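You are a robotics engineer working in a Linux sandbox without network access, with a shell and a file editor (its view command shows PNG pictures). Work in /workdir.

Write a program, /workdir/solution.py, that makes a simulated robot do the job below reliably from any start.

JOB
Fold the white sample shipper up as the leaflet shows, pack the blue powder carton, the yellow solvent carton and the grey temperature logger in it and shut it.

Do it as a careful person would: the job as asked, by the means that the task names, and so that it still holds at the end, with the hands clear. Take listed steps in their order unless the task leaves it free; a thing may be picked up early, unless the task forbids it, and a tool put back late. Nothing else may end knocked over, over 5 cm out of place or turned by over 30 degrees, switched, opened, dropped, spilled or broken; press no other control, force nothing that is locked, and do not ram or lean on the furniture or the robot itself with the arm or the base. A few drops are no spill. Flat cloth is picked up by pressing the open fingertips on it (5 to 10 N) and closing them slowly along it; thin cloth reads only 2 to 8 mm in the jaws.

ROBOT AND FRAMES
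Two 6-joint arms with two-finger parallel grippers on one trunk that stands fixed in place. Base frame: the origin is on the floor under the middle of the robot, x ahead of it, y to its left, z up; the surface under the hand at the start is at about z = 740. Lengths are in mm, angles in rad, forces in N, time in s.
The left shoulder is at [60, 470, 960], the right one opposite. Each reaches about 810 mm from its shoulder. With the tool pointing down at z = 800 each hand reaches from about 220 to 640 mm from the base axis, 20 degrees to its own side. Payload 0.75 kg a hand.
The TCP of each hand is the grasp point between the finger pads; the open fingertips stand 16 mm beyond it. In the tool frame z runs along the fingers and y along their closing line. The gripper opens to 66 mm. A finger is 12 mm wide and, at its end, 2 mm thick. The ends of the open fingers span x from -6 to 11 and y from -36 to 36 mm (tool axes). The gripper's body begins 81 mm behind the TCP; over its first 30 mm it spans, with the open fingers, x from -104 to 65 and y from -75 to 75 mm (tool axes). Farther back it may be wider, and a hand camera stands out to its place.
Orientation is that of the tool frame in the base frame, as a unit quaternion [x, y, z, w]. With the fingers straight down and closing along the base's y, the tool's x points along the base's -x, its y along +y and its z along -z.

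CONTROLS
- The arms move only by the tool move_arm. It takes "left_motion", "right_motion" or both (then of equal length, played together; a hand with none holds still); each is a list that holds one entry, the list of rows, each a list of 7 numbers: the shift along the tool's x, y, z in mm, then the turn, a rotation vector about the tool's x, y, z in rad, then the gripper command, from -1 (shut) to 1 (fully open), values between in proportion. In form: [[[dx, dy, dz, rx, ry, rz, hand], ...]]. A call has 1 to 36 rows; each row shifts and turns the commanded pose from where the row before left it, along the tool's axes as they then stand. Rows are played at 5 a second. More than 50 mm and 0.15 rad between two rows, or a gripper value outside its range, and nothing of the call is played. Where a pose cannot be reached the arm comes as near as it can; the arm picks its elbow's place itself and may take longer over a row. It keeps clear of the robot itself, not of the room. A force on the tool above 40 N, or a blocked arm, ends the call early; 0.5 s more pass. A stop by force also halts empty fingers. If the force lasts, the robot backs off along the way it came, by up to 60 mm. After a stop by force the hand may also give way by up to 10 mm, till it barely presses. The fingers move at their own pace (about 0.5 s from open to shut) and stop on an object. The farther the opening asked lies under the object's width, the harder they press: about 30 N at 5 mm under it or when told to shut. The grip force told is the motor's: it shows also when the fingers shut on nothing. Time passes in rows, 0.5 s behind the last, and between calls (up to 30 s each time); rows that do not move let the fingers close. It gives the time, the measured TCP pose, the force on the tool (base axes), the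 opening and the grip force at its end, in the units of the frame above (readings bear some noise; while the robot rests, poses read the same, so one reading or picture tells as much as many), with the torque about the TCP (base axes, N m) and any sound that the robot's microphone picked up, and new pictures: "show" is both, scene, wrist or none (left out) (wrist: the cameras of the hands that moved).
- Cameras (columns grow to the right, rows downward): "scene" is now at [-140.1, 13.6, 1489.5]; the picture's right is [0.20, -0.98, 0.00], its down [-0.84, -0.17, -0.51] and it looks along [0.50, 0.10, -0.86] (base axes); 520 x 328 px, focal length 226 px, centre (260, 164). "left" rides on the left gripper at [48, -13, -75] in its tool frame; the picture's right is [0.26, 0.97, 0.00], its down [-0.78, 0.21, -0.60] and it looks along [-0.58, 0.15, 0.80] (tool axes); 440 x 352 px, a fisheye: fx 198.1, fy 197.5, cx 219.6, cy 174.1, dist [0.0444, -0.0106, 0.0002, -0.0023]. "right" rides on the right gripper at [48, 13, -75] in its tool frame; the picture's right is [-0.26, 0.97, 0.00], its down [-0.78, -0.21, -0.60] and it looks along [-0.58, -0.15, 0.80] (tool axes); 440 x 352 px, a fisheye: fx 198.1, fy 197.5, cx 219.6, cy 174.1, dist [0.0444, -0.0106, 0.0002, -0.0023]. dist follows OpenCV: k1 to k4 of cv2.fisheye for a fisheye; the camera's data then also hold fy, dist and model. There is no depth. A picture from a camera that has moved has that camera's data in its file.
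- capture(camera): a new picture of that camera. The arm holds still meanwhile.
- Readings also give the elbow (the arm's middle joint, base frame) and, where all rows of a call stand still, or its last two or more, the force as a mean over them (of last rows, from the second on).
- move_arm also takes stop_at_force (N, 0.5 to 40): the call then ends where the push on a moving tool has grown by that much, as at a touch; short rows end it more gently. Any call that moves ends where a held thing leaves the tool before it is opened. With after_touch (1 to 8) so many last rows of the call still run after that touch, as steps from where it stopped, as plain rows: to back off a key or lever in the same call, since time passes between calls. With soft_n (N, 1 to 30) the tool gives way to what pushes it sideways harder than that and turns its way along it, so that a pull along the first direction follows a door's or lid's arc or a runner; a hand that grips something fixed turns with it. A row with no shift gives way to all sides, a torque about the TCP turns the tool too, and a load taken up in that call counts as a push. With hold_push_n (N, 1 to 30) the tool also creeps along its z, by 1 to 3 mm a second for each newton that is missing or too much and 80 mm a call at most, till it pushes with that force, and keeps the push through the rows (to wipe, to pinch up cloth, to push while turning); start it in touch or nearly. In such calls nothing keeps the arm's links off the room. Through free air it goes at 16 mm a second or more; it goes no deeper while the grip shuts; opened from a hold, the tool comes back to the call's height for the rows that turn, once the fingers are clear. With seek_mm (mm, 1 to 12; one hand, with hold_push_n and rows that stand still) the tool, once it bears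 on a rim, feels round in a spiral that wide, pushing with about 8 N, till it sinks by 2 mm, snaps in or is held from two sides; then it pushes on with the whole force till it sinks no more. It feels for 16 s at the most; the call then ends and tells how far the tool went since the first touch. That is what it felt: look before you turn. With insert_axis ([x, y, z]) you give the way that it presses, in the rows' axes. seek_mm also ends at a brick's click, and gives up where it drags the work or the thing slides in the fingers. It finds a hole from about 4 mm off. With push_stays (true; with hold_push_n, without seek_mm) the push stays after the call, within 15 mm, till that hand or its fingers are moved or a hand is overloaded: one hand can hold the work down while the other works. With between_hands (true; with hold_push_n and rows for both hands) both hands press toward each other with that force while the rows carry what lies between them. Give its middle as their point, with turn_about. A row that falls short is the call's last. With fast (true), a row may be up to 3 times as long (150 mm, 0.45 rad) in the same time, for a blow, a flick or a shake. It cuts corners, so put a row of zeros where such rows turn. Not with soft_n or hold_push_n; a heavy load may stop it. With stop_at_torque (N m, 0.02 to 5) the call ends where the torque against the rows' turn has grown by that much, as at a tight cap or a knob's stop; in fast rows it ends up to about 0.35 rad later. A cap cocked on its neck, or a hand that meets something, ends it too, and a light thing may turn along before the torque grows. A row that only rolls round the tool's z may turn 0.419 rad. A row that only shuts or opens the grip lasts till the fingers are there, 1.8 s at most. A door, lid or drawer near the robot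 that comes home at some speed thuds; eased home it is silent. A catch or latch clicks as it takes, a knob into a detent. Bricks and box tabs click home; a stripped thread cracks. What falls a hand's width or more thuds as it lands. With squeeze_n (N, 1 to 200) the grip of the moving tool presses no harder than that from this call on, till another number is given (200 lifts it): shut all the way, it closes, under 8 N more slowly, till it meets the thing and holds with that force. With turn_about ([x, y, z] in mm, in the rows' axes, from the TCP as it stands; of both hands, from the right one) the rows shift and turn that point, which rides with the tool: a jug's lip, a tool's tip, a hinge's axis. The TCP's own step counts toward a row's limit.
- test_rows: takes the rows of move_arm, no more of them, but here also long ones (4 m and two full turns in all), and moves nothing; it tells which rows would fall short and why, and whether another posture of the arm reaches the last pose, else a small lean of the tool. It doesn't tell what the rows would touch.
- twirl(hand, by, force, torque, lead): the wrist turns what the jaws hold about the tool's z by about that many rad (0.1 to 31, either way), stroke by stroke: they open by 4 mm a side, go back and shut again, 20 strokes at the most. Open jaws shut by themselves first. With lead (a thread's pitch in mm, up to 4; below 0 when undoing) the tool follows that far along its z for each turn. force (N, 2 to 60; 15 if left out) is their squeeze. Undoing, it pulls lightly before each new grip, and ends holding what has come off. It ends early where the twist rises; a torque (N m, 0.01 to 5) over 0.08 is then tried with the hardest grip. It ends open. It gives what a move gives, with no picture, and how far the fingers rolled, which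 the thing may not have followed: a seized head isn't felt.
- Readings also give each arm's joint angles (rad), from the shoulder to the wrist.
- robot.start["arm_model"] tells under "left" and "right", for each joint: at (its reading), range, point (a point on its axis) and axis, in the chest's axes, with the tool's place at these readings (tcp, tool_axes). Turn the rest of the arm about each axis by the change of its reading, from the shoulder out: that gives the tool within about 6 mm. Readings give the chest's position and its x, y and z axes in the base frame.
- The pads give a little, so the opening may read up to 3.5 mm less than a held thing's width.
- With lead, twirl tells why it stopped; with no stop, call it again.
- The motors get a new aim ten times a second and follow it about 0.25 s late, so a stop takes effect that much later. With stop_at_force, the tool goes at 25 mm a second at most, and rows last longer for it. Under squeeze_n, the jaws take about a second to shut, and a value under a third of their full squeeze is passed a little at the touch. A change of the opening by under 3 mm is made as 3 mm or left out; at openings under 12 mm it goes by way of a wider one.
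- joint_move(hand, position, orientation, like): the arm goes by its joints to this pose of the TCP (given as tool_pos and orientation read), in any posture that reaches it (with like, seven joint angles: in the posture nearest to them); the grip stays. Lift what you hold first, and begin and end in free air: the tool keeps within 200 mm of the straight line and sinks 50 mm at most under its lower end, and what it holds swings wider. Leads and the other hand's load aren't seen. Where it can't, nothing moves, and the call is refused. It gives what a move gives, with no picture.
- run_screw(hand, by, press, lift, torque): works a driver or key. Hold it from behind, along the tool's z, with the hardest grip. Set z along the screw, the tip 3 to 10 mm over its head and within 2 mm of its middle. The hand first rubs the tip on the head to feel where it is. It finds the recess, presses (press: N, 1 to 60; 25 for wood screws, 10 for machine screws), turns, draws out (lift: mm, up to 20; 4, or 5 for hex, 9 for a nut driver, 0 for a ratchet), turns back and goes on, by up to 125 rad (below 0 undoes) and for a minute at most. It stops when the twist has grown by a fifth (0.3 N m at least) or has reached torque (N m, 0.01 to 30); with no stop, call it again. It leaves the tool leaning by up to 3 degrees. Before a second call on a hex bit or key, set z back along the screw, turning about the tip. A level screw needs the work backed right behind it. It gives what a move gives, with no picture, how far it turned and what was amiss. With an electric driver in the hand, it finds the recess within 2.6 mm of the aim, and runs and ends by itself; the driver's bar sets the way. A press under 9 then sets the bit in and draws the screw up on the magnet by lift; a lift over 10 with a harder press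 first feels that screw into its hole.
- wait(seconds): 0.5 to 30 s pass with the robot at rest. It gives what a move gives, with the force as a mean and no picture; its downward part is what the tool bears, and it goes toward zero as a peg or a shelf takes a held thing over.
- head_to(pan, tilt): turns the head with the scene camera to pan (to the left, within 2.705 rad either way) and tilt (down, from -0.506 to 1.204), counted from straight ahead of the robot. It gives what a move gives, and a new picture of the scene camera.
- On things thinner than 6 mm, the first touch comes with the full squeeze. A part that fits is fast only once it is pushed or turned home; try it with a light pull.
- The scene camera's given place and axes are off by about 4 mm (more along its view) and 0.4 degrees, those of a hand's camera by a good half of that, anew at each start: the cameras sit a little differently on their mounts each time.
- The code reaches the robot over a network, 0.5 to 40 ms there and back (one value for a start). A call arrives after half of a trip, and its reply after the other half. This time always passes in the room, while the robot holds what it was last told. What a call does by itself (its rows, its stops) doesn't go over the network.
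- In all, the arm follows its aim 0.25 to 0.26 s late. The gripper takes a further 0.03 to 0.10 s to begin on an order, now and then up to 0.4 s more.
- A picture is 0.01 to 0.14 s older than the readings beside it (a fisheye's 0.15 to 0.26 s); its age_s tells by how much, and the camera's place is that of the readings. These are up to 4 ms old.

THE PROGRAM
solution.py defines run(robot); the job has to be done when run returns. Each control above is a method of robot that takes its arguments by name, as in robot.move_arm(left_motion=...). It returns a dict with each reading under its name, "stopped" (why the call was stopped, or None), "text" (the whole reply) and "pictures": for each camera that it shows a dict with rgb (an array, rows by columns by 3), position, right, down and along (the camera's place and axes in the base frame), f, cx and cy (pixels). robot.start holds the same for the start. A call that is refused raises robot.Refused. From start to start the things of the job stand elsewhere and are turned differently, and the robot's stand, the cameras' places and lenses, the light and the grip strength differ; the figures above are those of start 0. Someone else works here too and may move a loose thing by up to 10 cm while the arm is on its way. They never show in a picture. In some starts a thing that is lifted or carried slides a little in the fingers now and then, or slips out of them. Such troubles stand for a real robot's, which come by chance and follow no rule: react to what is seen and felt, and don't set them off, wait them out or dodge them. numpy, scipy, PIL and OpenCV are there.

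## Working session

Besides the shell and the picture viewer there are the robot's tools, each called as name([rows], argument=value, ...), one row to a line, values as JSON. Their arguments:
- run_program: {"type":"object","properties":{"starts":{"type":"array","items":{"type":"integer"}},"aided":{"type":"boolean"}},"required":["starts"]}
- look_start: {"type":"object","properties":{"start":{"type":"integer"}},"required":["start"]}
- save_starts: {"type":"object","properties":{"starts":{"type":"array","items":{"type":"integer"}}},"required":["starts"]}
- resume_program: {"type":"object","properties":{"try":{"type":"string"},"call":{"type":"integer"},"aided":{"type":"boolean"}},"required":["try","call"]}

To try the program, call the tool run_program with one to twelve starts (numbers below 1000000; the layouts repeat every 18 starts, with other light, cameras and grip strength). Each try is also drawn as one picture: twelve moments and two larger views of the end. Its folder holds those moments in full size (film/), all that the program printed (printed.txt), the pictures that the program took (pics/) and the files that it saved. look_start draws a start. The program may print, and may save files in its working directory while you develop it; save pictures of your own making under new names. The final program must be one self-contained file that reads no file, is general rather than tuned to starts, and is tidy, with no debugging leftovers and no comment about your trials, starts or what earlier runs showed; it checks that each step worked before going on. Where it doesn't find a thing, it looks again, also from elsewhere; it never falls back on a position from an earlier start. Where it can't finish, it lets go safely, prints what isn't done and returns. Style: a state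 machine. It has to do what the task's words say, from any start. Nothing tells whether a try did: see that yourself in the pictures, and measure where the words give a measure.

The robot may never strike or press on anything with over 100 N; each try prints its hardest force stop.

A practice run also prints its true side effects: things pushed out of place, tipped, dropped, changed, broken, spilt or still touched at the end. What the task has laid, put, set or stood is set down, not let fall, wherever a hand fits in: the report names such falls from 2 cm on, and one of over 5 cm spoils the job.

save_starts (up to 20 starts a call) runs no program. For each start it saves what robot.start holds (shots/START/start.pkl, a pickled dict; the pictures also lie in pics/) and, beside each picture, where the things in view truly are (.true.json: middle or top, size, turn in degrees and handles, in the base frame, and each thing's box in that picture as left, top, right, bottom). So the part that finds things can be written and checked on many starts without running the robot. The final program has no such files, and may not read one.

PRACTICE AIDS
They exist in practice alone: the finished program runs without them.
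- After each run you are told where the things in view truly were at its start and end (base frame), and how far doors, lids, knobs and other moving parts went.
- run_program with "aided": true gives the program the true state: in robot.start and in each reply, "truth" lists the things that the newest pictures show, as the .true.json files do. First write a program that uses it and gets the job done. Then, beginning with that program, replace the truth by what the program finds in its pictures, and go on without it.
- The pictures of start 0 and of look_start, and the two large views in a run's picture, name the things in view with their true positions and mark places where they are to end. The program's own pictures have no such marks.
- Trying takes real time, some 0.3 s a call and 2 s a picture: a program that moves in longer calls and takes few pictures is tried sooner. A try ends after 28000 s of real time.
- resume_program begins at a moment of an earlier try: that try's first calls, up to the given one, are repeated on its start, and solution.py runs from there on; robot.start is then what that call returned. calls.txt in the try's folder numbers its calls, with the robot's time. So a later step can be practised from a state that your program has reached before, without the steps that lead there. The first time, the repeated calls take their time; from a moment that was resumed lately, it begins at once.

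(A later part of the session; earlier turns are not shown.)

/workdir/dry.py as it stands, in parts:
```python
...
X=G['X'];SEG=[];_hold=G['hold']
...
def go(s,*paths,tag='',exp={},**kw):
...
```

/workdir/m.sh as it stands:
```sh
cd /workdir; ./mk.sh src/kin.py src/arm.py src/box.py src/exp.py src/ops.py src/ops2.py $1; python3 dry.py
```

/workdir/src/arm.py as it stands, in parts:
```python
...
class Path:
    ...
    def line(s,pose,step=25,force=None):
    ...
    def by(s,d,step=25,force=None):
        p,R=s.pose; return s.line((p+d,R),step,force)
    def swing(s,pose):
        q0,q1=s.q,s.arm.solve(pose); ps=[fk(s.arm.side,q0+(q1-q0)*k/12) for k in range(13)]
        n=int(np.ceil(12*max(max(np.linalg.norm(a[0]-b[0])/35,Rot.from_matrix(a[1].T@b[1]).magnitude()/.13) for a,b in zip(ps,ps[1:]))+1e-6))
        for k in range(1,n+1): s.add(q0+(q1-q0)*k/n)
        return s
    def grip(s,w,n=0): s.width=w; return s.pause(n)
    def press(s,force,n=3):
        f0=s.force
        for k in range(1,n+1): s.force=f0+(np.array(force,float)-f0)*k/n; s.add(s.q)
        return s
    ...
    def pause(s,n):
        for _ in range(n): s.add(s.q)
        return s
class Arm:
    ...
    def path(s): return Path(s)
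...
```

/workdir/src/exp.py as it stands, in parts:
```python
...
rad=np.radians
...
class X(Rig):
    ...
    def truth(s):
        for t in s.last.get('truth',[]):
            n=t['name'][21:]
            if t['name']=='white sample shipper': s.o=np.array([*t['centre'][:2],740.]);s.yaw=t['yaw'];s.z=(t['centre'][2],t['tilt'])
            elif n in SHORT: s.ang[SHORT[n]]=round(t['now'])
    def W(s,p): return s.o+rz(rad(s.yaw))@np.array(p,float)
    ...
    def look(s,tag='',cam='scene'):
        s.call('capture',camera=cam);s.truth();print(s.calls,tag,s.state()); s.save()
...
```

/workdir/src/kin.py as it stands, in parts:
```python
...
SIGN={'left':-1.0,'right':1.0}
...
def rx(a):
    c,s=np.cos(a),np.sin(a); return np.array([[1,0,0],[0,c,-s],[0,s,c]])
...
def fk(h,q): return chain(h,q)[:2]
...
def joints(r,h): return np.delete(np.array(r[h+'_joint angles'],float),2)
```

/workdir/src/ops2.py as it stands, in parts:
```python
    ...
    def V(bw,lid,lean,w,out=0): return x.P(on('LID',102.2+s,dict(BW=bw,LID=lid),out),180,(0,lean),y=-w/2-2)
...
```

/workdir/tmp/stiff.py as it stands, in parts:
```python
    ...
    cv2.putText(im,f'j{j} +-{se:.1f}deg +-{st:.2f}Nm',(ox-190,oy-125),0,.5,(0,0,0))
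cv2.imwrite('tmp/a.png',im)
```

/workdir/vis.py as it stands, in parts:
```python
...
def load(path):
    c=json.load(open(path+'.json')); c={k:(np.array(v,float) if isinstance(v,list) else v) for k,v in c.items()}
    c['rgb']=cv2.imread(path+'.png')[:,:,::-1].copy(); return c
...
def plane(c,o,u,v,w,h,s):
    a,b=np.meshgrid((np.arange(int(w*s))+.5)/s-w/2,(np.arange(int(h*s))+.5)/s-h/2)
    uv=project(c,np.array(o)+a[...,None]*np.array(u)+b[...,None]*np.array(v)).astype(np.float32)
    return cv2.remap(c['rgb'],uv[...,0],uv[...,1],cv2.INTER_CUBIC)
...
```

```bash
cd /workdir
cat > lay.py <<'E'
from vis import *
import pickle
ims=[]
for n in range(18):
    c=load(f'shots/{n}/pics/000_scene');T=json.load(open(f'shots/{n}/pics/000_scene.true.json'))['things']
    s=.27;im=plane(c,[550,130,740],[0,-1,0],[-1,0,0],1300,800,s).copy()
    px=lambda x,y:(int((780-y)*s),int((950-x)*s))
    for x in (200,400,600,800): cv2.line(im,px(x,780),px(x,740),(255,255,0),1)
    for y in (-400,-200,0,200,400,600): cv2.line(im,px(150,y),px(180,y),(255,255,0),1)
    cv2.circle(im,px(400,0),2,(255,0,0),-1);cv2.putText(im,str(n),(3,14),0,.5,(255,255,0),1);ims.append(im)
    d={t['name']:t for t in T};b=d['white sample shipper']
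    print(n,b['centre'],b['yaw'],[(k[:4],v['centre'][:2]) for k,v in d.items() if 'shipper' not in k or 'leaf' in k],[ (v['yaw'],v.get('size')) for k,v in d.items() if 'leaf' in k])
while len(ims)%4: ims.append(ims[0]*0)
cv2.imwrite('tmp/a.png',np.vstack([np.hstack(ims[i:i+4]) for i in range(0,len(ims),4)])[:,:,::-1])
E
python3 lay.py
```

```text
0 [362.0, 279.0, 741.0] 6.0 [('blue', [318.0, -79.0]), ('yell', [312.0, 22.0]), ('grey', [233.0, -63.0])] []
1 [424.0, 244.0, 741.0] 60.0 [('blue', [278.0, -93.0]), ('yell', [319.0, 62.0]), ('grey', [497.0, -55.0])] []
2 [431.0, 125.0, 741.0] -23.0 [('blue', [351.0, -355.0]), ('yell', [403.0, -133.0]), ('grey', [309.0, -78.0])] []
3 [472.0, 174.0, 741.0] 70.0 [('blue', [359.0, -209.0]), ('yell', [327.0, -8.0]), ('grey', [524.0, -60.0])] []
4 [317.0, 333.0, 741.0] -79.0 [('blue', [449.0, 137.0]), ('yell', [315.0, 126.0]), ('grey', [314.0, -95.0])] []
5 [397.0, 237.0, 741.0] -69.0 [('blue', [387.0, -49.0]), ('yell', [382.0, -176.0]), ('grey', [494.0, 58.0])] []
6 [484.0, 194.0, 741.0] -25.0 [('blue', [381.0, -28.0]), ('yell', [301.0, -129.0]), ('grey', [505.0, -204.0])] []
7 [450.0, 166.0, 741.0] -3.0 [('blue', [558.0, -213.0]), ('yell', [475.0, -93.0]), ('grey', [392.0, -76.0])] []
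8 [338.0, 344.0, 741.0] 42.0 [('blue', [236.0, 134.0]), ('yell', [296.0, -88.0]), ('grey', [388.0, -77.0])] []
9 [388.0, 269.0, 741.0] -94.0 [('blue', [344.0, -194.0]), ('yell', [578.0, -38.0]), ('grey', [392.0, -19.0])] []
10 [465.0, 260.0, 741.0] -13.0 [('blue', [433.0, -108.0]), ('yell', [514.0, -34.0]), ('grey', [383.0, 52.0])] []
11 [456.0, 329.0, 741.0] -158.0 [('blue', [469.0, -49.0]), ('yell', [369.0, 71.0]), ('grey', [268.0, -38.0])] []
12 [515.0, 213.0, 741.0] 120.0 [('blue', [406.0, -81.0]), ('yell', [518.0, -163.0]), ('grey', [541.0, -23.0])] []
13 [561.0, 250.0, 741.0] 0.0 [('blue', [521.0, -51.0]), ('yell', [375.0, 153.0]), ('grey', [401.0, -36.0])] []
14 [549.0, 216.0, 741.0] 0.0 [('blue', [548.0, -167.0]), ('yell', [494.0, -44.0]), ('grey', [332.0, -15.0])] []
15 [254.0, 307.0, 741.0] 24.0 [('blue', [462.0, -83.0]), ('yell', [442.0, 12.0]), ('grey', [286.0, -24.0])] []
16 [462.0, 234.0, 741.0] -13.0 [('blue', [467.0, -94.0]), ('yell', [532.0, 30.0]), ('grey', [465.0, -191.0])] []
17 [320.0, 231.0, 741.0] -84.0 [('blue', [241.0, -142.0]), ('yell', [456.0, -21.0]), ('grey', [318.0, 14.0])] []
```

View /workdir/tmp/a.png

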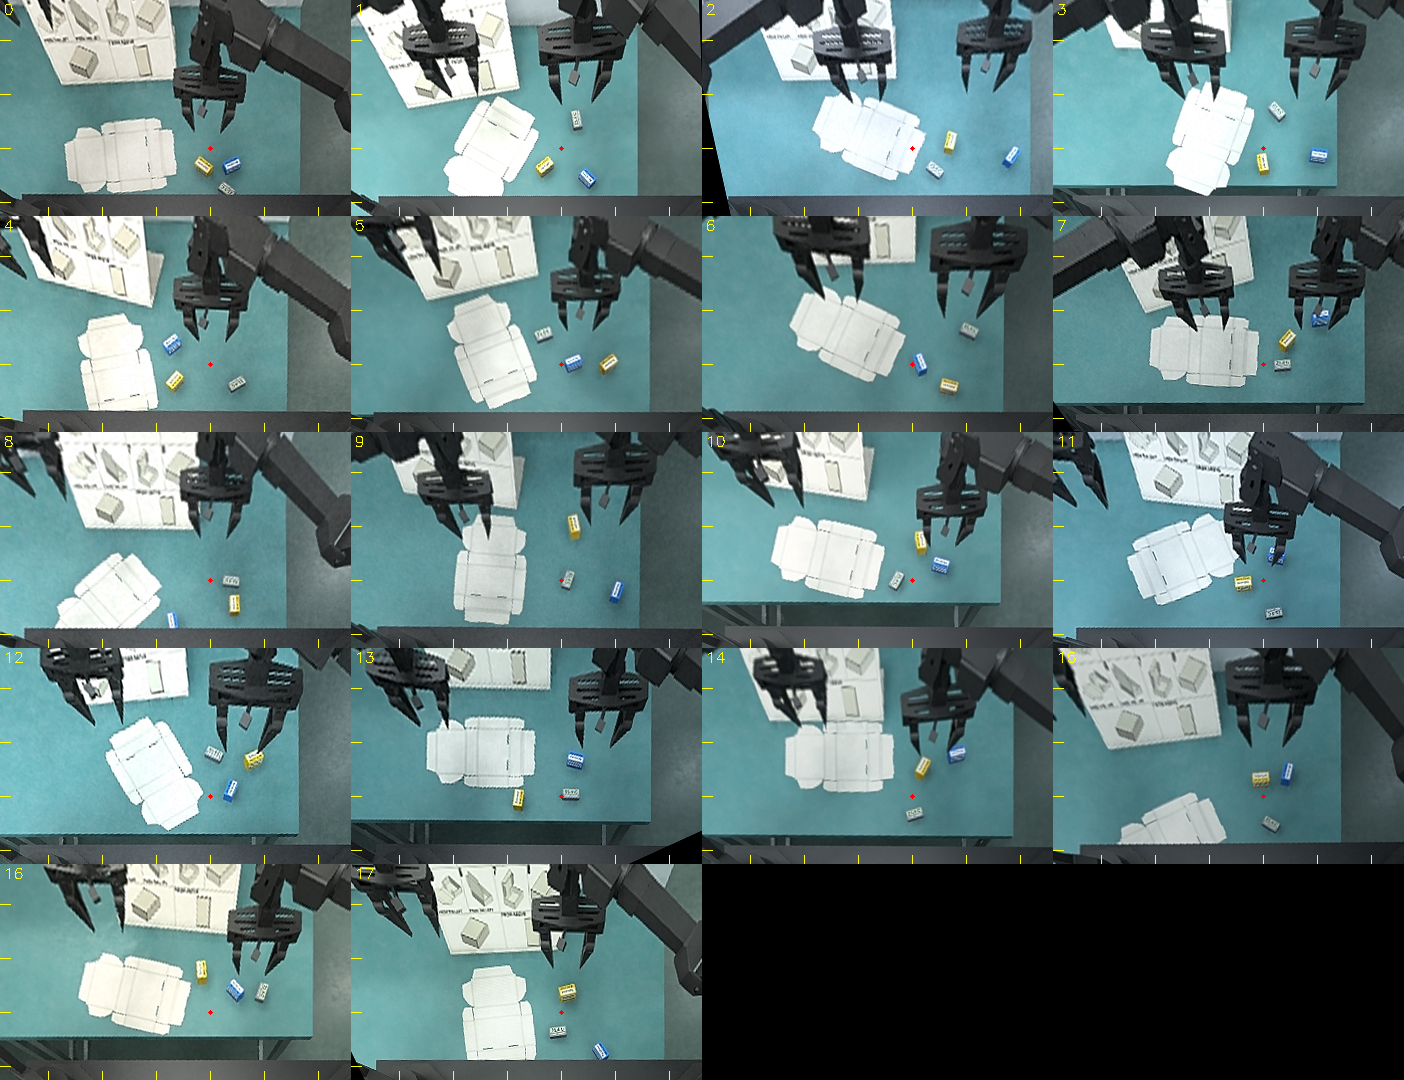

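```bash
cd /workdir && for r in 025 027 030; do echo "== $r"; sed -n '/^def run/,$p' runs/${r}_start2/solution.py; done; cat runs/025_start2/printed.txt | cut -c1-170 | head -40; grep -h "hold(" e*.py | head -20
```

```text
== 025
def run(robot):
    x=X(robot,'020_start2/s11.pkl');L,R=x.L,x.R
    crease(x,L,'LS',(-86.5,25),(-1,0),43.5,.1,1,-5,136)
    leave(x,R,(130,-60,80),-90,(0,-15))
    hold(x,L,(-25,35),180,(-8,25))
    crease(x,R,'RS',(86.5,-35),(1,0),43.5,.1,-1,-14,136)
    ear(x,R,'RFE',1,-1,-90,(0,-8))
== 027
def run(robot):
    x=X(robot,'025_start2/s35.pkl');L,R=x.L,x.R
    leave(x,L,(0,130,80),90,(0,20))
    hold(x,L,(0,130),90,(0,20))
    ear(x,R,'RFE',1,-1,1,145)
    ear(x,R,'LFE',-1,-1,1,145)
== 030
def run(robot):
    x=X(robot,'028_start2/s50.pkl');L,R=x.L,x.R
    roll(x,R,1)
12   l err[ 0.5  0.1 -0.5] F[-1.  1.  8.] w61.8 
13 LS bite  l err[ 2.8  1.4 -0.6] F[-11.   5.   7.] w50.0 | [410. -14.] -21.0  
14 lift  l err[-1.2  4.2 -7.7] F[-11.   2.  -4.] w47.7 | [412. -15.] -22.0  LS=33
15   l err[ 1.6 -0.9 -1.4] F[10. -7. -5.] w65.9 | [412. -15.] -22.0  LS=11
16   l err[ 2.1 -1.1 -0. ] F[-3.  2.  8.] w61.8 
17 LS bite  l err[ 4.1  2.6 -1.2] F[-12.   5.   7.] w48.8 | [412. -15.] -22.0  LS=11
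18 stand  l err[0.6 1.  1.1] F[-19.  10.   5.] w48.8 | [413. -15.] -22.0  LS=49
19 over  l err[-2.4  0.2 -2. ] F[-17.   8.   5.] w21.1 | [413. -15.] -22.0  LFE=-1 LS=135 LBE=-1
21  | [413. -15.] -22.0  LFE=-4 LS=136 LBE=-4
22   l err[-0.5  1.6 -1. ] F[-2.  0. -6.] w20.4 | [413. -15.] -22.0  LFE=-1 LS=80 LBE=-1
23 leave  r err[-1.3 -0.3 -0.6] F[ -9. -15.  -0.] w0.0 
24 hold  l err[ 0.9  1.8 -1. ] F[ 8. -3. 21.] w0.0 | [412. -16.] -23.0  LFE=-1 LS=80 LBE=-1
25   r err[-1.2 -0.5  3.3] F[ 2. -1. 13.] w61.4 
26 RS bite  r err[1.5 0.3 2.2] F[10.  0.  7.] w48.8 | [412. -16.] -23.0  LFE=-1 LS=80 LBE=-1
27 lift  r err[ 2.3 -8.3 -8.7] F[17.  9. -5.] w46.6 | [407. -17.] -25.0  LFE=-1 LS=80 LBE=-1 RS=26
28   r err[-1.6 -0.5 -0.6] F[-10. -15.   2.] w65.9 | [407. -17.] -25.0  LFE=-1 LS=80 LBE=-1 RS=8
29   r err[-1.4  0.6  3.1] F[ 5.  7. 12.] w61.0 
30 RS bite  r err[-0.6  0.5  2.3] F[ 7. -5.  8.] w48.8 | [407. -17.] -25.0  LFE=-1 LS=80 LBE=-1 RS=8
31 stand  r err[ 4.8 -3.6  1.7] F[15. 13. -4.] w48.5 | [404. -18.] -27.0  LFE=-1 LS=80 LBE=-1 RS=35
32 over  r err[-0.7  1.1  4.4] F[5. 7. 3.] w20.0 | [404. -18.] -27.0  LFE=-1 LS=80 LBE=-1 RFE=-2 RS=136 RBE=-2
34  | [404. -18.] -27.0  LFE=-1 LS=80 LBE=-1 RFE=-3 RS=136 RBE=-3
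35   r err[0.5 0.3 2.1] F[-1. -0. -6.] w19.6 | [404. -18.] -27.0  LFE=-1 LS=80 LBE=-1 RFE=-1 RS=80 RBE=-1
36 RFE  r err[ 5.5 -2.5  2. ] F[ -3. -16.   4.] w26.3 | [404. -17.] -27.0  LFE=-1 LS=80 IW=1 LBE=-1 BW=1 RFE=-1 RS=134 RBE=-1
37   r err[ 4.6 -1.9  1.2] F[ -4. -16.   4.] w16.3 | [404. -17.] -27.0  LFE=-1 LS=80 IW=1 LBE=-1 BW=1 RFE=-1 RS=125 RBE=-1
39  | [404. -17.] -27.0  LFE=-1 LS=80 IW=1 LBE=-1 BW=1 RFE=-1 RS=124 RBE=-1
40   r err[1.9 0.7 1.7] F[ 1.  0. -5.] w34.4 | [402. -18.] -28.0  LFE=-1 LS=80 IW=1 LBE=-1 RS=81 RBE=-1
    hold(x,L,(0,130),90,(0,20))
    hold(x,L,(-25,35),180,(-8,25))
```

```bash
cd /workdir && cat runs/030_start2/printed.txt | cut -c1-190 | head -30; cat runs/034_start2/printed.txt | cut -c1-200; sed -n '/^def run/,$p' runs/034_start2/solution.py;  sed -n '/^def run/,$p' runs/028_start2/solution.py
```

```text
51   r err[-1.  -0.2  1.1] F[ 2.  3. 12.] w46.2 
table 1.1356521660715089
52 FW bite  r err[-0.3 -1.4 -0.2] F[ -3. -24.   8.] w41.4 | [407. -16.] -26.0  LFE=86 LS=81 LBE=-1 RFE=83 RS=80 RBE=-1
tip [92.4  0.2]
53 lift  r err[-1.  13.3 12.5] F[ 1.  4. -3.] w0.0 | [410. -14.] -25.0  LFE=86 LS=81 WT=4 IW=-2 LBE=-1 RFE=83 RS=80 RBE=-1
tip [44.3 63.9] 77.72329171474982
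54   r err[2.3 3.  6.2] F[2. 5. 3.] w65.9 | [410. -14.] -25.0  LFE=86 LS=81 WT=4 IW=-2 LBE=-1 RFE=83 RS=80 RBE=-1
55 under  r err[-0.4 -4.5 -0.4] F[ -4. -16.   6.] w0.0 | [410. -14.] -25.0  LFE=86 LS=81 WT=4 IW=-2 LBE=-1 RFE=83 RS=80 RBE=-1
56 25  r err[ 1.9 -3.7  0.3] F[ -1. -12.  -5.] w0.0 | [412. -13.] -24.0  LFE=86 LS=81 FW=9 WT=21 IW=12 LBE=-1 RFE=83 RS=80 RBE=-1
57 56  r err[ 0.2 -1.1 -0.6] F[ -4. -15.   2.] w0.0 | [413. -13.] -24.0  LFE=86 LS=81 FW=26 WT=21 IW=13 LBE=-1 RFE=83 RS=80 RBE=-1
58 up  r err[-1.3  0.7  0.9] F[ -6. -16.   2.] w45.1 | [413. -13.] -24.0  LFE=86 LS=81 FW=60 WT=49 IW=9 LBE=-1 BW=1 RFE=83 RS=80 RBE=-1
59 45  r err[-1.1  2.7  3. ] F[ -3. -14.   3.] w65.9 | [413. -13.] -24.0  LFE=86 LS=80 FW=83 WT=52 IW=10 LBE=-1 BW=1 RFE=88 RS=79 RBE=-1
60 over  r err[-0.7  2.2  3.5] F[ -3. -12.   6.] w65.9 | [413. -13.] -24.0  LFE=86 LS=83 FW=87 WT=60 IW=35 LBE=-1 BW=1 RFE=93 RS=83 RBE=-1
61 30  r err[-0.4  2.8  3.8] F[1. 6. 8.] w65.9 | [413. -13.] -24.0  LFE=86 LS=87 FW=88 WT=76 IW=39 LBE=-1 BW=1 RFE=92 RS=87 RBE=-1
62 down  r err[-0.3  0.2 10.3] F[-0.  1. 13.] w28.1 | [412. -14.] -24.0  LFE=86 LS=88 FW=91 WT=80 IW=53 LBE=-1 BW=1 RFE=94 RS=88 RBE=-1
63 click  r err[ 2.   2.7 13.5] F[ 2. 10.  4.] w15.2 | [414. -13.] -23.0  LFE=86 LS=89 FW=90 WT=85 IW=75 LBE=-1 RFE=92 RS=89 RBE=-1
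64   r err[ 3.5 -0.2  0.8] F[-1. -2. -7.] w30.0 | [414. -13.] -23.0  LFE=86 LS=81 FW=50 WT=45 IW=37 LBE=-1 RFE=87 RS=80 RBE=-1
68   r err[ 0.5 -2.5 -0.4] F[ -4. -17.   0.] w8.9 | [414. -13.] -23.0  LFE=86 LS=88 FW=90 WT=76 IW=104 LBE=-1 BW=1 RFE=90 RS=88 RBE=-1
69   r err[1.2 0.8 0.5] F[-1. -3. -6.] w30.0 | [414. -13.] -23.0  LFE=86 LS=88 FW=90 WT=75 IW=103 LBE=-1 BW=1 RFE=90 RS=88 RBE=-1
70   l err[ 2.5 -0.3 -1. ] F[-15.   3.  -0.] w0.0 | [413. -13.] -23.0  LFE=86 LS=88 FW=90 WT=75 IW=103 LBE=-1 RFE=90 RS=88 RBE=-1
71   r err[0.5 1.4 0.7] F[2. 5. 3.] w0.0 | [413. -13.] -23.0  LFE=86 LS=88 FW=90 WT=75 IW=103 LBE=-1 RFE=90 RS=88 RBE=-1
72 6  r err[0.7 1.3 0.1] F[ 4. 14. 12.] w0.0 heard: click, click | [413. -14.] -23.0  LFE=86 LS=89 FW=89 WT=81 IW=98 LBE=-1 RFE=90 RS=89 RBE=-1
73 12  r err[0.3 1.9 0.8] F[ 4. 14. 13.] w0.0 | [413. -14.] -23.0  LFE=86 LS=89 FW=89 WT=81 IW=98 LBE=-1 RFE=90 RS=89 RBE=-1
74 20  r err[0.2 1.  1.1] F[ 4. 15. 22.] w0.0 | [413. -14.] -23.0 (743.0, 1) LFE=86 LS=89 FW=89 WT=85 IW=94 LBE=-1 RFE=90 RS=89 RBE=-1
75   r err[0.7 2.2 1.8] F[-2. -3. -7.] w0.0 | [411. -16.] -23.0  LFE=86 LS=89 FW=89 WT=86 IW=94 LBE=-1 RFE=90 RS=89 RBE=-1
77  | [411. -16.] -23.0  LFE=86 LS=89 FW=89 WT=86 IW=94 LBE=-1 RFE=90 RS=89 RBE=-1
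def run(robot):
    x=X(robot,'033_start2/s67.pkl');L,R=x.L,x.R;A=R
    x.go(A.path().by([0,0,1],force=[0,0,-5]).pause(1),show='both')
    x.go(A.path().grip(30,3).press([0,0,0],2).by([0,0,60]),show='both',squeeze_n=200)
    x.go(L.path().press([0,0,0],2).by([0,0,60]).swing(x.P((0,130,100),90,(0,20))),show='both')
    G=lambda z:x.P([0,-55.6,z],0)
    x.go(A.path().grip(0).line(G(55)).line(G(47),3),show='both')
    for n in (6,12,20):
        x.go(A.path().line(G(47-n/8),force=[0,0,-n]).pause(3),show='both',tag=n)
    x.go(A.path().press([0,0,0],2).by([0,0,50]),show='both')
    x.wait(10);x.look()
def run(robot):
    x=X(robot,'027_start2/s47.pkl');L,R=x.L,x.R
    x.go(R.path().swing(x.P((10,-170,80),0,(0,-8))))
    leave(x,L,(-30,60,80),90,(0,20))
    hold(x,L,(-40,42),90,(-10,30))
    roll(x,R,1)
```

```bash
cd /workdir
cat > e15.py <<'E'
def turn(x,A,pt,head,w,d,n,about,rock=0):
    o0,y0=x.o.copy(),x.yaw;c=x.W([*about,0])
    def G(k,z=2.9,roll=0):
        x.yaw=y0+d*k;x.o=c-x.V([*about,0]);p,R=x.P([*pt,z],head);return p,R@rx(rad(roll))
    p=A.path().grip(w).swing(G(0,50)).line(G(0,10)).line(G(0),4).press([0,0,-n]).pause(1)
    x.go(p,tag='pressed');print(x.last[A.side+'_wrist_torque'])
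    p=A.path();m=int(abs(d)/3)
    for i in range(1,m+1): p.line(G(i/m,roll=rock*np.sin(i*np.pi/2)))
    x.go(p.pause(1).press([0,0,0],2).by([0,0,40]),tag='turned');want=x.o.copy(),x.yaw;x.look();print('   wanted',*want,'got %.0f of %.0f'%(x.yaw-y0,d))
def run(robot):
    x=X(robot,'016_start2/s10.pkl');L,R=x.L,x.R
    turn(x,L,(0,40),180,66,40,10,(0,40))
    turn(x,L,(0,40),180,66,-40,25,(0,40))
    turn(x,L,(0,80),90,66,40,20,(0,80))
    turn(x,L,(0,80),90,66,-40,20,(0,80),rock=.7)
    turn(x,L,(-108,0),180,66,-40,15,(0,40))
    turn(x,L,(-100,165),180,50,40,15,(0,40))
E
./m.sh e15.py 2>&1 | cut -c1-150
```

```text
11 pressed ['l'] 13 hands (999,) low 89 xmin 294 q3 0.74 q5 1.07 dq 0.16 q6 [0.5] []
[0.01, 0.0, 0.0]
12 turned ['l'] 18 hands (999,) low 89 xmin 359 q3 0.77 q5 1.27 dq 0.05 q6 [1.2] []
   wanted [435.4 -17.5 740. ] 19.0 got 40 of 40
14 pressed ['l'] 9 hands (999,) low 89 xmin 359 q3 0.77 q5 1.27 dq 0.04 q6 [1.2] []
[0.01, 0.0, 0.0]
15 turned ['l'] 18 hands (999,) low 89 xmin 359 q3 0.75 q5 1.27 dq 0.05 q6 [0.5] []
   wanted [408. -17. 740.] -21.0 got -40 of -40
17 pressed ['l'] 21 hands (999,) low 89 xmin 356 q3 0.76 q5 1.18 dq 0.12 q6 [-1.1] []
[0.01, 0.0, 0.0]
18 turned ['l'] 18 hands (999,) low 89 xmin 358 q3 0.94 q5 1.18 dq 0.05 q6 [-0.4] []
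   wanted [462.7 -18.  740. ] 19.0 got 40 of 40
20 pressed ['l'] 9 hands (999,) low 89 xmin 362 q3 0.94 q5 1.19 dq 0.04 q6 [-0.4] []
[0.01, 0.0, 0.0]
21 turned ['l'] 18 hands (999,) low 89 xmin 357 q3 0.94 q5 1.16 dq 0.06 q6 [-1.1] []
   wanted [408. -17. 740.] -21.0 got -40 of -40
23 pressed ['l'] 21 hands (999,) low 89 xmin 243 q3 0.97 q5 1.01 dq 0.14 q6 [0.7] []
[0.01, 0.0, 0.0]
24 turned ['l'] 18 hands (999,) low 89 xmin 244 q3 1.33 q5 0.88 dq 0.07 q6 [-0.1] []
   wanted [387.3   1.  740. ] -61.0 got -40 of -40
26 pressed ['l'] 13 hands (999,) low 89 xmin 296 q3 1.24 q5 1.00 dq 0.06 q6 [-0.4] []
[0.01, 0.0, 0.0]
27 turned ['l'] 18 hands (999,) low 89 xmin 310 q3 1.30 q5 0.79 dq 0.07 q6 [0.4] []
   wanted [408. -17. 740.] -21.0 got 40 of 40
```

resume_program(try="016_start2", call=10, aided=true)

```text
start 2: the program ran to its end; ended at 79 s after 18 calls; force stops 0; side effects: none; picture: runs/038_start2/film.png
truly, at the start (base frame, mm): white sample shipper middle [431.0, 125.0, 741.0], turned -23.0 degrees; blue powder carton middle [351.0, -355.0, 755.0], turned -36.0 degrees; white sample shipper inside top [432.0, 127.0, 743.0], turned -23.0 degrees; yellow solvent carton middle [403.0, -133.0, 755.0], turned 165.0 degrees; grey temperature logger middle [309.0, -78.0, 749.0], turned -129.0 degrees; white sample shipper left front ear middle [300.0, 91.0, 741.0], turned to -0.0 degrees (shut 90.0, open 0.0); white sample shipper left side middle [332.0, 167.0, 741.0], turned to 0.0 degrees (shut 90.0, open 0.0); white sample shipper front wall middle [400.0, 51.0, 741.0], turned to -0.0 degrees (shut 90.0, open 0.0); white sample shipper wall top middle [390.0, 28.0, 741.0], turned to -0.0 degrees (shut 90.0, open 0.0); white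 sample shipper inner wall middle [381.0, 5.0, 741.0], turned to 0.0 degrees (shut 90.0, open 0.0); white sample shipper left back ear middle [363.0, 241.0, 741.0], turned to 0.0 degrees (shut 90.0, open 0.0); white sample shipper back wall middle [463.0, 200.0, 741.0], turned to -0.0 degrees (shut 90.0, open 0.0); white sample shipper right front ear middle [499.0, 7.0, 741.0], turned to -0.0 degrees (shut 90.0, open 0.0); white sample shipper right side middle [531.0, 83.0, 741.0], turned to 0.0 degrees (shut 90.0, open 0.0); white sample shipper left lid wing middle [403.0, 310.0, 741.0], turned to 0.0 degrees (shut 90.0, open 0.0); white sample shipper lid middle [492.0, 269.0, 741.0], turned to -0.0 degrees (shut 90.0, open 0.0)
truly, at the end (base frame, mm): white sample shipper middle [430.0, -1.0, 742.0], turned -8.0 degrees; blue powder carton middle [351.0, -355.0, 755.0], turned -36.0 degrees; white sample shipper inside top [430.0, 1.0, 743.0], turned -8.0 degrees; yellow solvent carton middle [453.0, -346.0, 755.0], turned -180.0 degrees; grey temperature logger middle [450.0, -278.0, 749.0], turned -180.0 degrees; white sample shipper left lid wing middle [356.0, 170.0, 741.0], turned to 0.0 degrees (shut 90.0, open 0.0); white sample shipper left back ear middle [334.0, 94.0, 742.0], turned to 0.2 degrees (shut 90.0, open 0.0); white sample shipper lid middle [452.0, 154.0, 741.0], turned to 0.0 degrees (shut 90.0, open 0.0); white sample shipper lid flap middle [462.0, 224.0, 742.0], turned to 0.2 degrees (shut 90.0, open 0.0); white sample shipper back wall middle [441.0, 79.0, 742.0], turned to -0.0 degrees (shut 90.0, open 0.0); white sample shipper left side middle [323.0, 15.0, 742.0], turned to 0.1 degrees (shut 90.0, open 0.0); white sample shipper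 inner wall middle [411.0, -130.0, 742.0], turned to 0.0 degrees (shut 90.0, open 0.0); white sample shipper wall top middle [415.0, -105.0, 742.0], turned to 0.0 degrees (shut 90.0, open 0.0); white sample shipper right lid wing middle [549.0, 143.0, 742.0], turned to 0.1 degrees (shut 90.0, open 0.0); white sample shipper right front ear middle [525.0, -98.0, 742.0], turned to 0.0 degrees (shut 90.0, open 0.0); white sample shipper front wall middle [418.0, -81.0, 742.0], turned to 0.1 degrees (shut 90.0, open 0.0)
truly, parts that move: white sample shipper left front ear turns from 90 (shut) to 0 (open) degrees: -0 at the start, -0 to 0.1 on the way, 0.1 at the end; white sample shipper left side turns from 90 (shut) to 0 (open) degrees: 0 at the start, 0 to 0.1 on the way, 0.1 at the end; white sample shipper front wall turns from 90 (shut) to 0 (open) degrees: -0 at the start, -0 to 0.2 on the way, 0.1 at the end; white sample shipper wall top turns from 90 (shut) to 0 (open) degrees: -0 at the start, -0 to -0 on the way, 0 at the end; white sample shipper inner wall turns from 90 (shut) to 0 (open) degrees: 0 at the start, 0 to 0 on the way, 0 at the end; white sample shipper left back ear turns from 90 (shut) to 0 (open) degrees: 0 at the start, 0 to 0.2 on the way, 0.2 at the end; white sample shipper back wall turns from 90 (shut) to 0 (open) degrees: -0 at the start, -0 to 0.1 on the way, -0 at the end; white sample shipper right front ear turns from 90 (shut) to 0 (open) degrees: -0 at the start, -0 to -0 on the way, 0 at the end
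11 pressed  l err[-0.8  0.7 -1.9] F[-11.   6.  11.] w65.9 
[-0.36, -0.08, -0.03]
12 turned  l err[ 2.2  0.7 -0.6] F[-0.  2. -5.] w65.9 
13  | [425. -16.] -19.0  
   wanted [435.4 -17.5 740. ] 19.0 got 2 of 40
14 pressed  l err[-0.1  1.2 -2. ] F[ 9. -6. 26.] w65.9 
[-0.35, 0.24, 0.02]
15 turned  l err[-0.8  1.8 -1.4] F[-4.  0. -5.] w65.9 
16  | [416.  -9.] -22.0  
   wanted [403.7   1.2 740. ] -59.0 got -3 of -40
17 pressed  l err[ 0.8  2.2 -1.7] F[ 2. -1. 16.] w65.9 
[-0.12, -0.11, 0.0]
18 turned  l err[ 1.6 -0.3  1.4] F[ 2. -4. -4.] w65.9 
19  | [424.  -2.] -14.0  
   wanted [470.7 -10.9 740. ] 18.0 got 8 of 40
20 pressed  l err[ 0.8  2.5 -1.8] F[-2.  1. 16.] w65.9 
[-0.25, -0.41, -0.02]
21 turned  l err[0.5 0.4 0.3] F[ 1.  0. -6.] w65.9 
22  | [412.  -9.] -18.0  
   wanted [378.6  28.6 740. ] -54.0 got -4 of -40
23 pressed  l err[-1.2  0.3 -1.6] F[ 5. -6. 15.] w65.9 
[-0.23, 0.31, -0.04]
24 turned  l err[-1.3  2.3 -0.8] F[-3. -0. -7.] w65.9 
25  | [417.  18.] -42.0  
   wanted [390.4   7.8 740. ] -58.0 got -24 of -40
26 pressed  l err[-0.3  3.4 -1.7] F[ 8.  1. 14.] w50.0 
[-0.02, -0.16, -0.02]
27 turned  l err[ 1.2  1.2 -1.8] F[-2.  1. -6.] w50.0 
28  | [430.  -1.] -8.0  
   wanted [442.4   7.8 740. ] -2.0 got 34 of 40
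```

```bash
cd /workdir
python3 - <<'E'
import pickle,numpy as np,json,cv2,sys
sys.path.insert(0,'src')
from kin import *
from vis import *
np.set_printoptions(precision=2,suppress=True,linewidth=200)
st=pickle.load(open('shots/0/start.pkl','rb'));print([k for k in st]);print({k:(v if k!='rgb' else v.shape) for k,v in st['pictures']['left'].items()})
for n in range(18):
    st=pickle.load(open(f'shots/{n}/start.pkl','rb'))
    e=[np.linalg.norm(fk(h,joints(st,h))[0]-st[h+'_tool_pos']) for h in SIGN]
    out=[]
    for cam in ('scene','left','right'):
        im=st['pictures'][cam]['rgb'].astype(float);R,G,B=im.transpose(2,0,1);t=1-R/((G+B)/2+1)
        m=(t>.2)&(G>60)&(abs(B/(G+1)-1)<.3);w=(t<.15)&(R>150)
        out.append(f"{np.median(im[m],0).astype(int)} {np.median(t[m]):.2f} w{np.median(t[w]) if w.any() else 0:.2f}")
    s=st['pictures']['scene']
    print(n,np.array(st['chest position']),np.array(e),np.array(s['position']).round(),s['f'],st['pictures']['left']['f'],np.array(st['left_tool_pos']).round(),np.array(st['right_tool_pos']).round(),*out)
E
```

```text
['stopped', 'text', 'time_s', 'left_tool_pos', 'left_orientation', 'left_contact_force', 'left_wrist_torque', 'left_width', 'left_finger_force', 'left_joint angles', 'left_elbow', 'right_tool_pos', 'right_orientation', 'right_contact_force', 'right_wrist_torque', 'right_width', 'right_finger_force', 'right_joint angles', 'right_elbow', 'chest position', 'chest axes', 'head pan, tilt', 'pictures', 'arm_model']
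{'position': array([ 389.2,  362.2, 1138.1]), 'right': array([-0.26,  0.97,  0.01]), 'down': array([0.78, 0.2 , 0.59]), 'along': array([ 0.57,  0.15, -0.81]), 'f': 198.1, 'cx': 219.6, 'cy': 174.1, 'fy': 197.5, 'dist': array([ 0.04, -0.01,  0.  , -0.  ]), 'model': 'fisheye', 'age_s': 0.238, 'rgb': (352, 440, 3)}
0 [  0.    0.  960.2] [0.69 0.96] [-140.   14. 1490.] 226.2 198.1 [ 436.  375. 1062.] [290.  11. 972.] [ 93 137 137] 0.33 w0.00 [ 93 139 137] 0.33 w-0.04 [104 155 159] 0.34 w0.02
1 [  0.1  -0.  960. ] [0.45 0.81] [-148.   32. 1488.] 258.5 198.1 [372. 263. 988.] [ 289.  -20. 1052.] [115 174 176] 0.35 w0.00 [ 94 134 134] 0.31 w-0.06 [113 163 162] 0.30 w0.03
2 [  0.1  -0.  959.9] [0.13 0.78] [-140.  -27. 1494.] 216.2 198.1 [ 337.  107. 1007.] [ 381. -173.  984.] [105 145 155] 0.26 w0.06 [102 162 174] 0.39 w0.05 [ 71 112 121] 0.39 w0.06
3 [  0.    0.1 959.9] [0.89 0.47] [-135.    2. 1494.] 260.0 198.1 [ 323.  146. 1026.] [ 334. -117. 1018.] [101 143 148] 0.32 w0.09 [110 174 178] 0.37 w0.03 [ 92 144 148] 0.35 w0.10
4 [ -0.1   0.  960. ] [0.51 0.77] [-127.   -5. 1504.] 203.2 198.1 [ 406.  397. 1034.] [290.   0. 994.] [110 163 162] 0.33 w0.02 [101 153 150] 0.34 w-0.00 [ 93 139 139] 0.34 w0.05
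5 [ -0.1  -0.1 959.9] [0.64 0.31] [-124.  -11. 1510.] 197.7 198.1 [ 415.  308. 1035.] [348. -63. 971.] [ 92 142 144] 0.36 w0.07 [ 99 145 139] 0.30 w-0.07 [105 151 148] 0.30 w-0.04
6 [  0.1   0.1 960.1] [0.43 0.86] [-140.   19. 1491.] 216.3 198.1 [ 316.  162. 1062.] [ 276.  -91. 1068.] [ 88 135 138] 0.36 w0.06 [112 163 165] 0.33 w-0.00 [113 165 165] 0.32 w0.06
7 [  0.2  -0.  959.9] [0.26 0.44] [-122.   -9. 1515.] 231.0 198.1 [332. 126. 996.] [ 327. -136. 1006.] [ 72 112 116] 0.35 w0.10 [ 84 130 133] 0.36 w0.01 [ 98 145 148] 0.34 w0.05
8 [  0.1   0.1 960. ] [0.48 0.44] [-140.   18. 1491.] 201.9 198.1 [ 370.  360. 1054.] [354.  -3. 979.] [102 157 162] 0.36 w0.07 [ 93 141 144] 0.35 w0.01 [ 82 129 133] 0.36 w0.02
9 [ -0.    0.1 959.8] [0.7  1.05] [-138.    7. 1490.] 231.2 198.1 [351. 228. 976.] [ 340.  -97. 1026.] [ 72 112 116] 0.34 w0.09 [ 85 133 137] 0.37 w0.03 [103 149 147] 0.30 w0.02
10 [ -0.   0. 960.] [0.74 0.42] [-125.   14. 1510.] 236.9 198.1 [ 364.  282. 1050.] [343. -87. 974.] [ 97 148 153] 0.35 w0.07 [ 88 133 137] 0.35 w0.00 [112 171 179] 0.35 w0.04
11 [  0.    0.1 959.9] [0.74 0.53] [-132.   20. 1501.] 239.5 198.1 [ 342.  380. 1064.] [289.  16. 976.] [ 82 113 121] 0.27 w0.09 [110 169 178] 0.37 w0.03 [113 173 185] 0.36 w0.00
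12 [ -0.1  -0.  959.9] [0.15 0.33] [-130.   14. 1502.] 231.4 198.1 [ 401.  241. 1010.] [ 283.  -66. 1069.] [ 93 128 127] 0.28 w0.08 [100 154 161] 0.37 w0.05 [139 205 207] 0.33 w0.02
13 [  0.   0. 960.] [0.48 0.88] [-132.   34. 1510.] 227.3 198.1 [ 402.  327. 1004.] [ 345.  -79. 1022.] [ 75 100 101] 0.24 w0.12 [118 180 183] 0.35 w0.01 [101 155 156] 0.34 w0.06
14 [  0.2   0.1 960. ] [0.48 0.65] [-128.    8. 1503.] 239.2 198.1 [440. 260. 974.] [ 349.  -58. 1000.] [ 72 101 105] 0.32 w0.09 [ 91 144 152] 0.39 w0.07 [117 187 199] 0.36 w0.06
15 [  0.1  -0.1 960.1] [0.32 1.02] [-147.   28. 1488.] 201.3 198.1 [ 357.  437. 1061.] [ 290.   -8. 1064.] [70 93 92] 0.23 w0.07 [ 95 154 166] 0.41 w0.09 [105 163 169] 0.36 w0.10
16 [ -0.2   0.1 959.8] [0.74 0.6 ] [-139.   31. 1498.] 213.0 198.1 [ 410.  245. 1024.] [ 339. -103.  984.] [110 162 159] 0.32 w0.03 [111 166 169] 0.34 w-0.00 [109 152 145] 0.27 w-0.11
17 [ -0.    0.  959.8] [0.63 0.39] [-136.   -3. 1492.] 269.8 198.1 [ 402.  329. 1018.] [354. -14. 986.] [ 95 149 148] 0.35 w0.03 [135 207 209] 0.36 w0.00 [ 85 135 134] 0.36 w0.01
```

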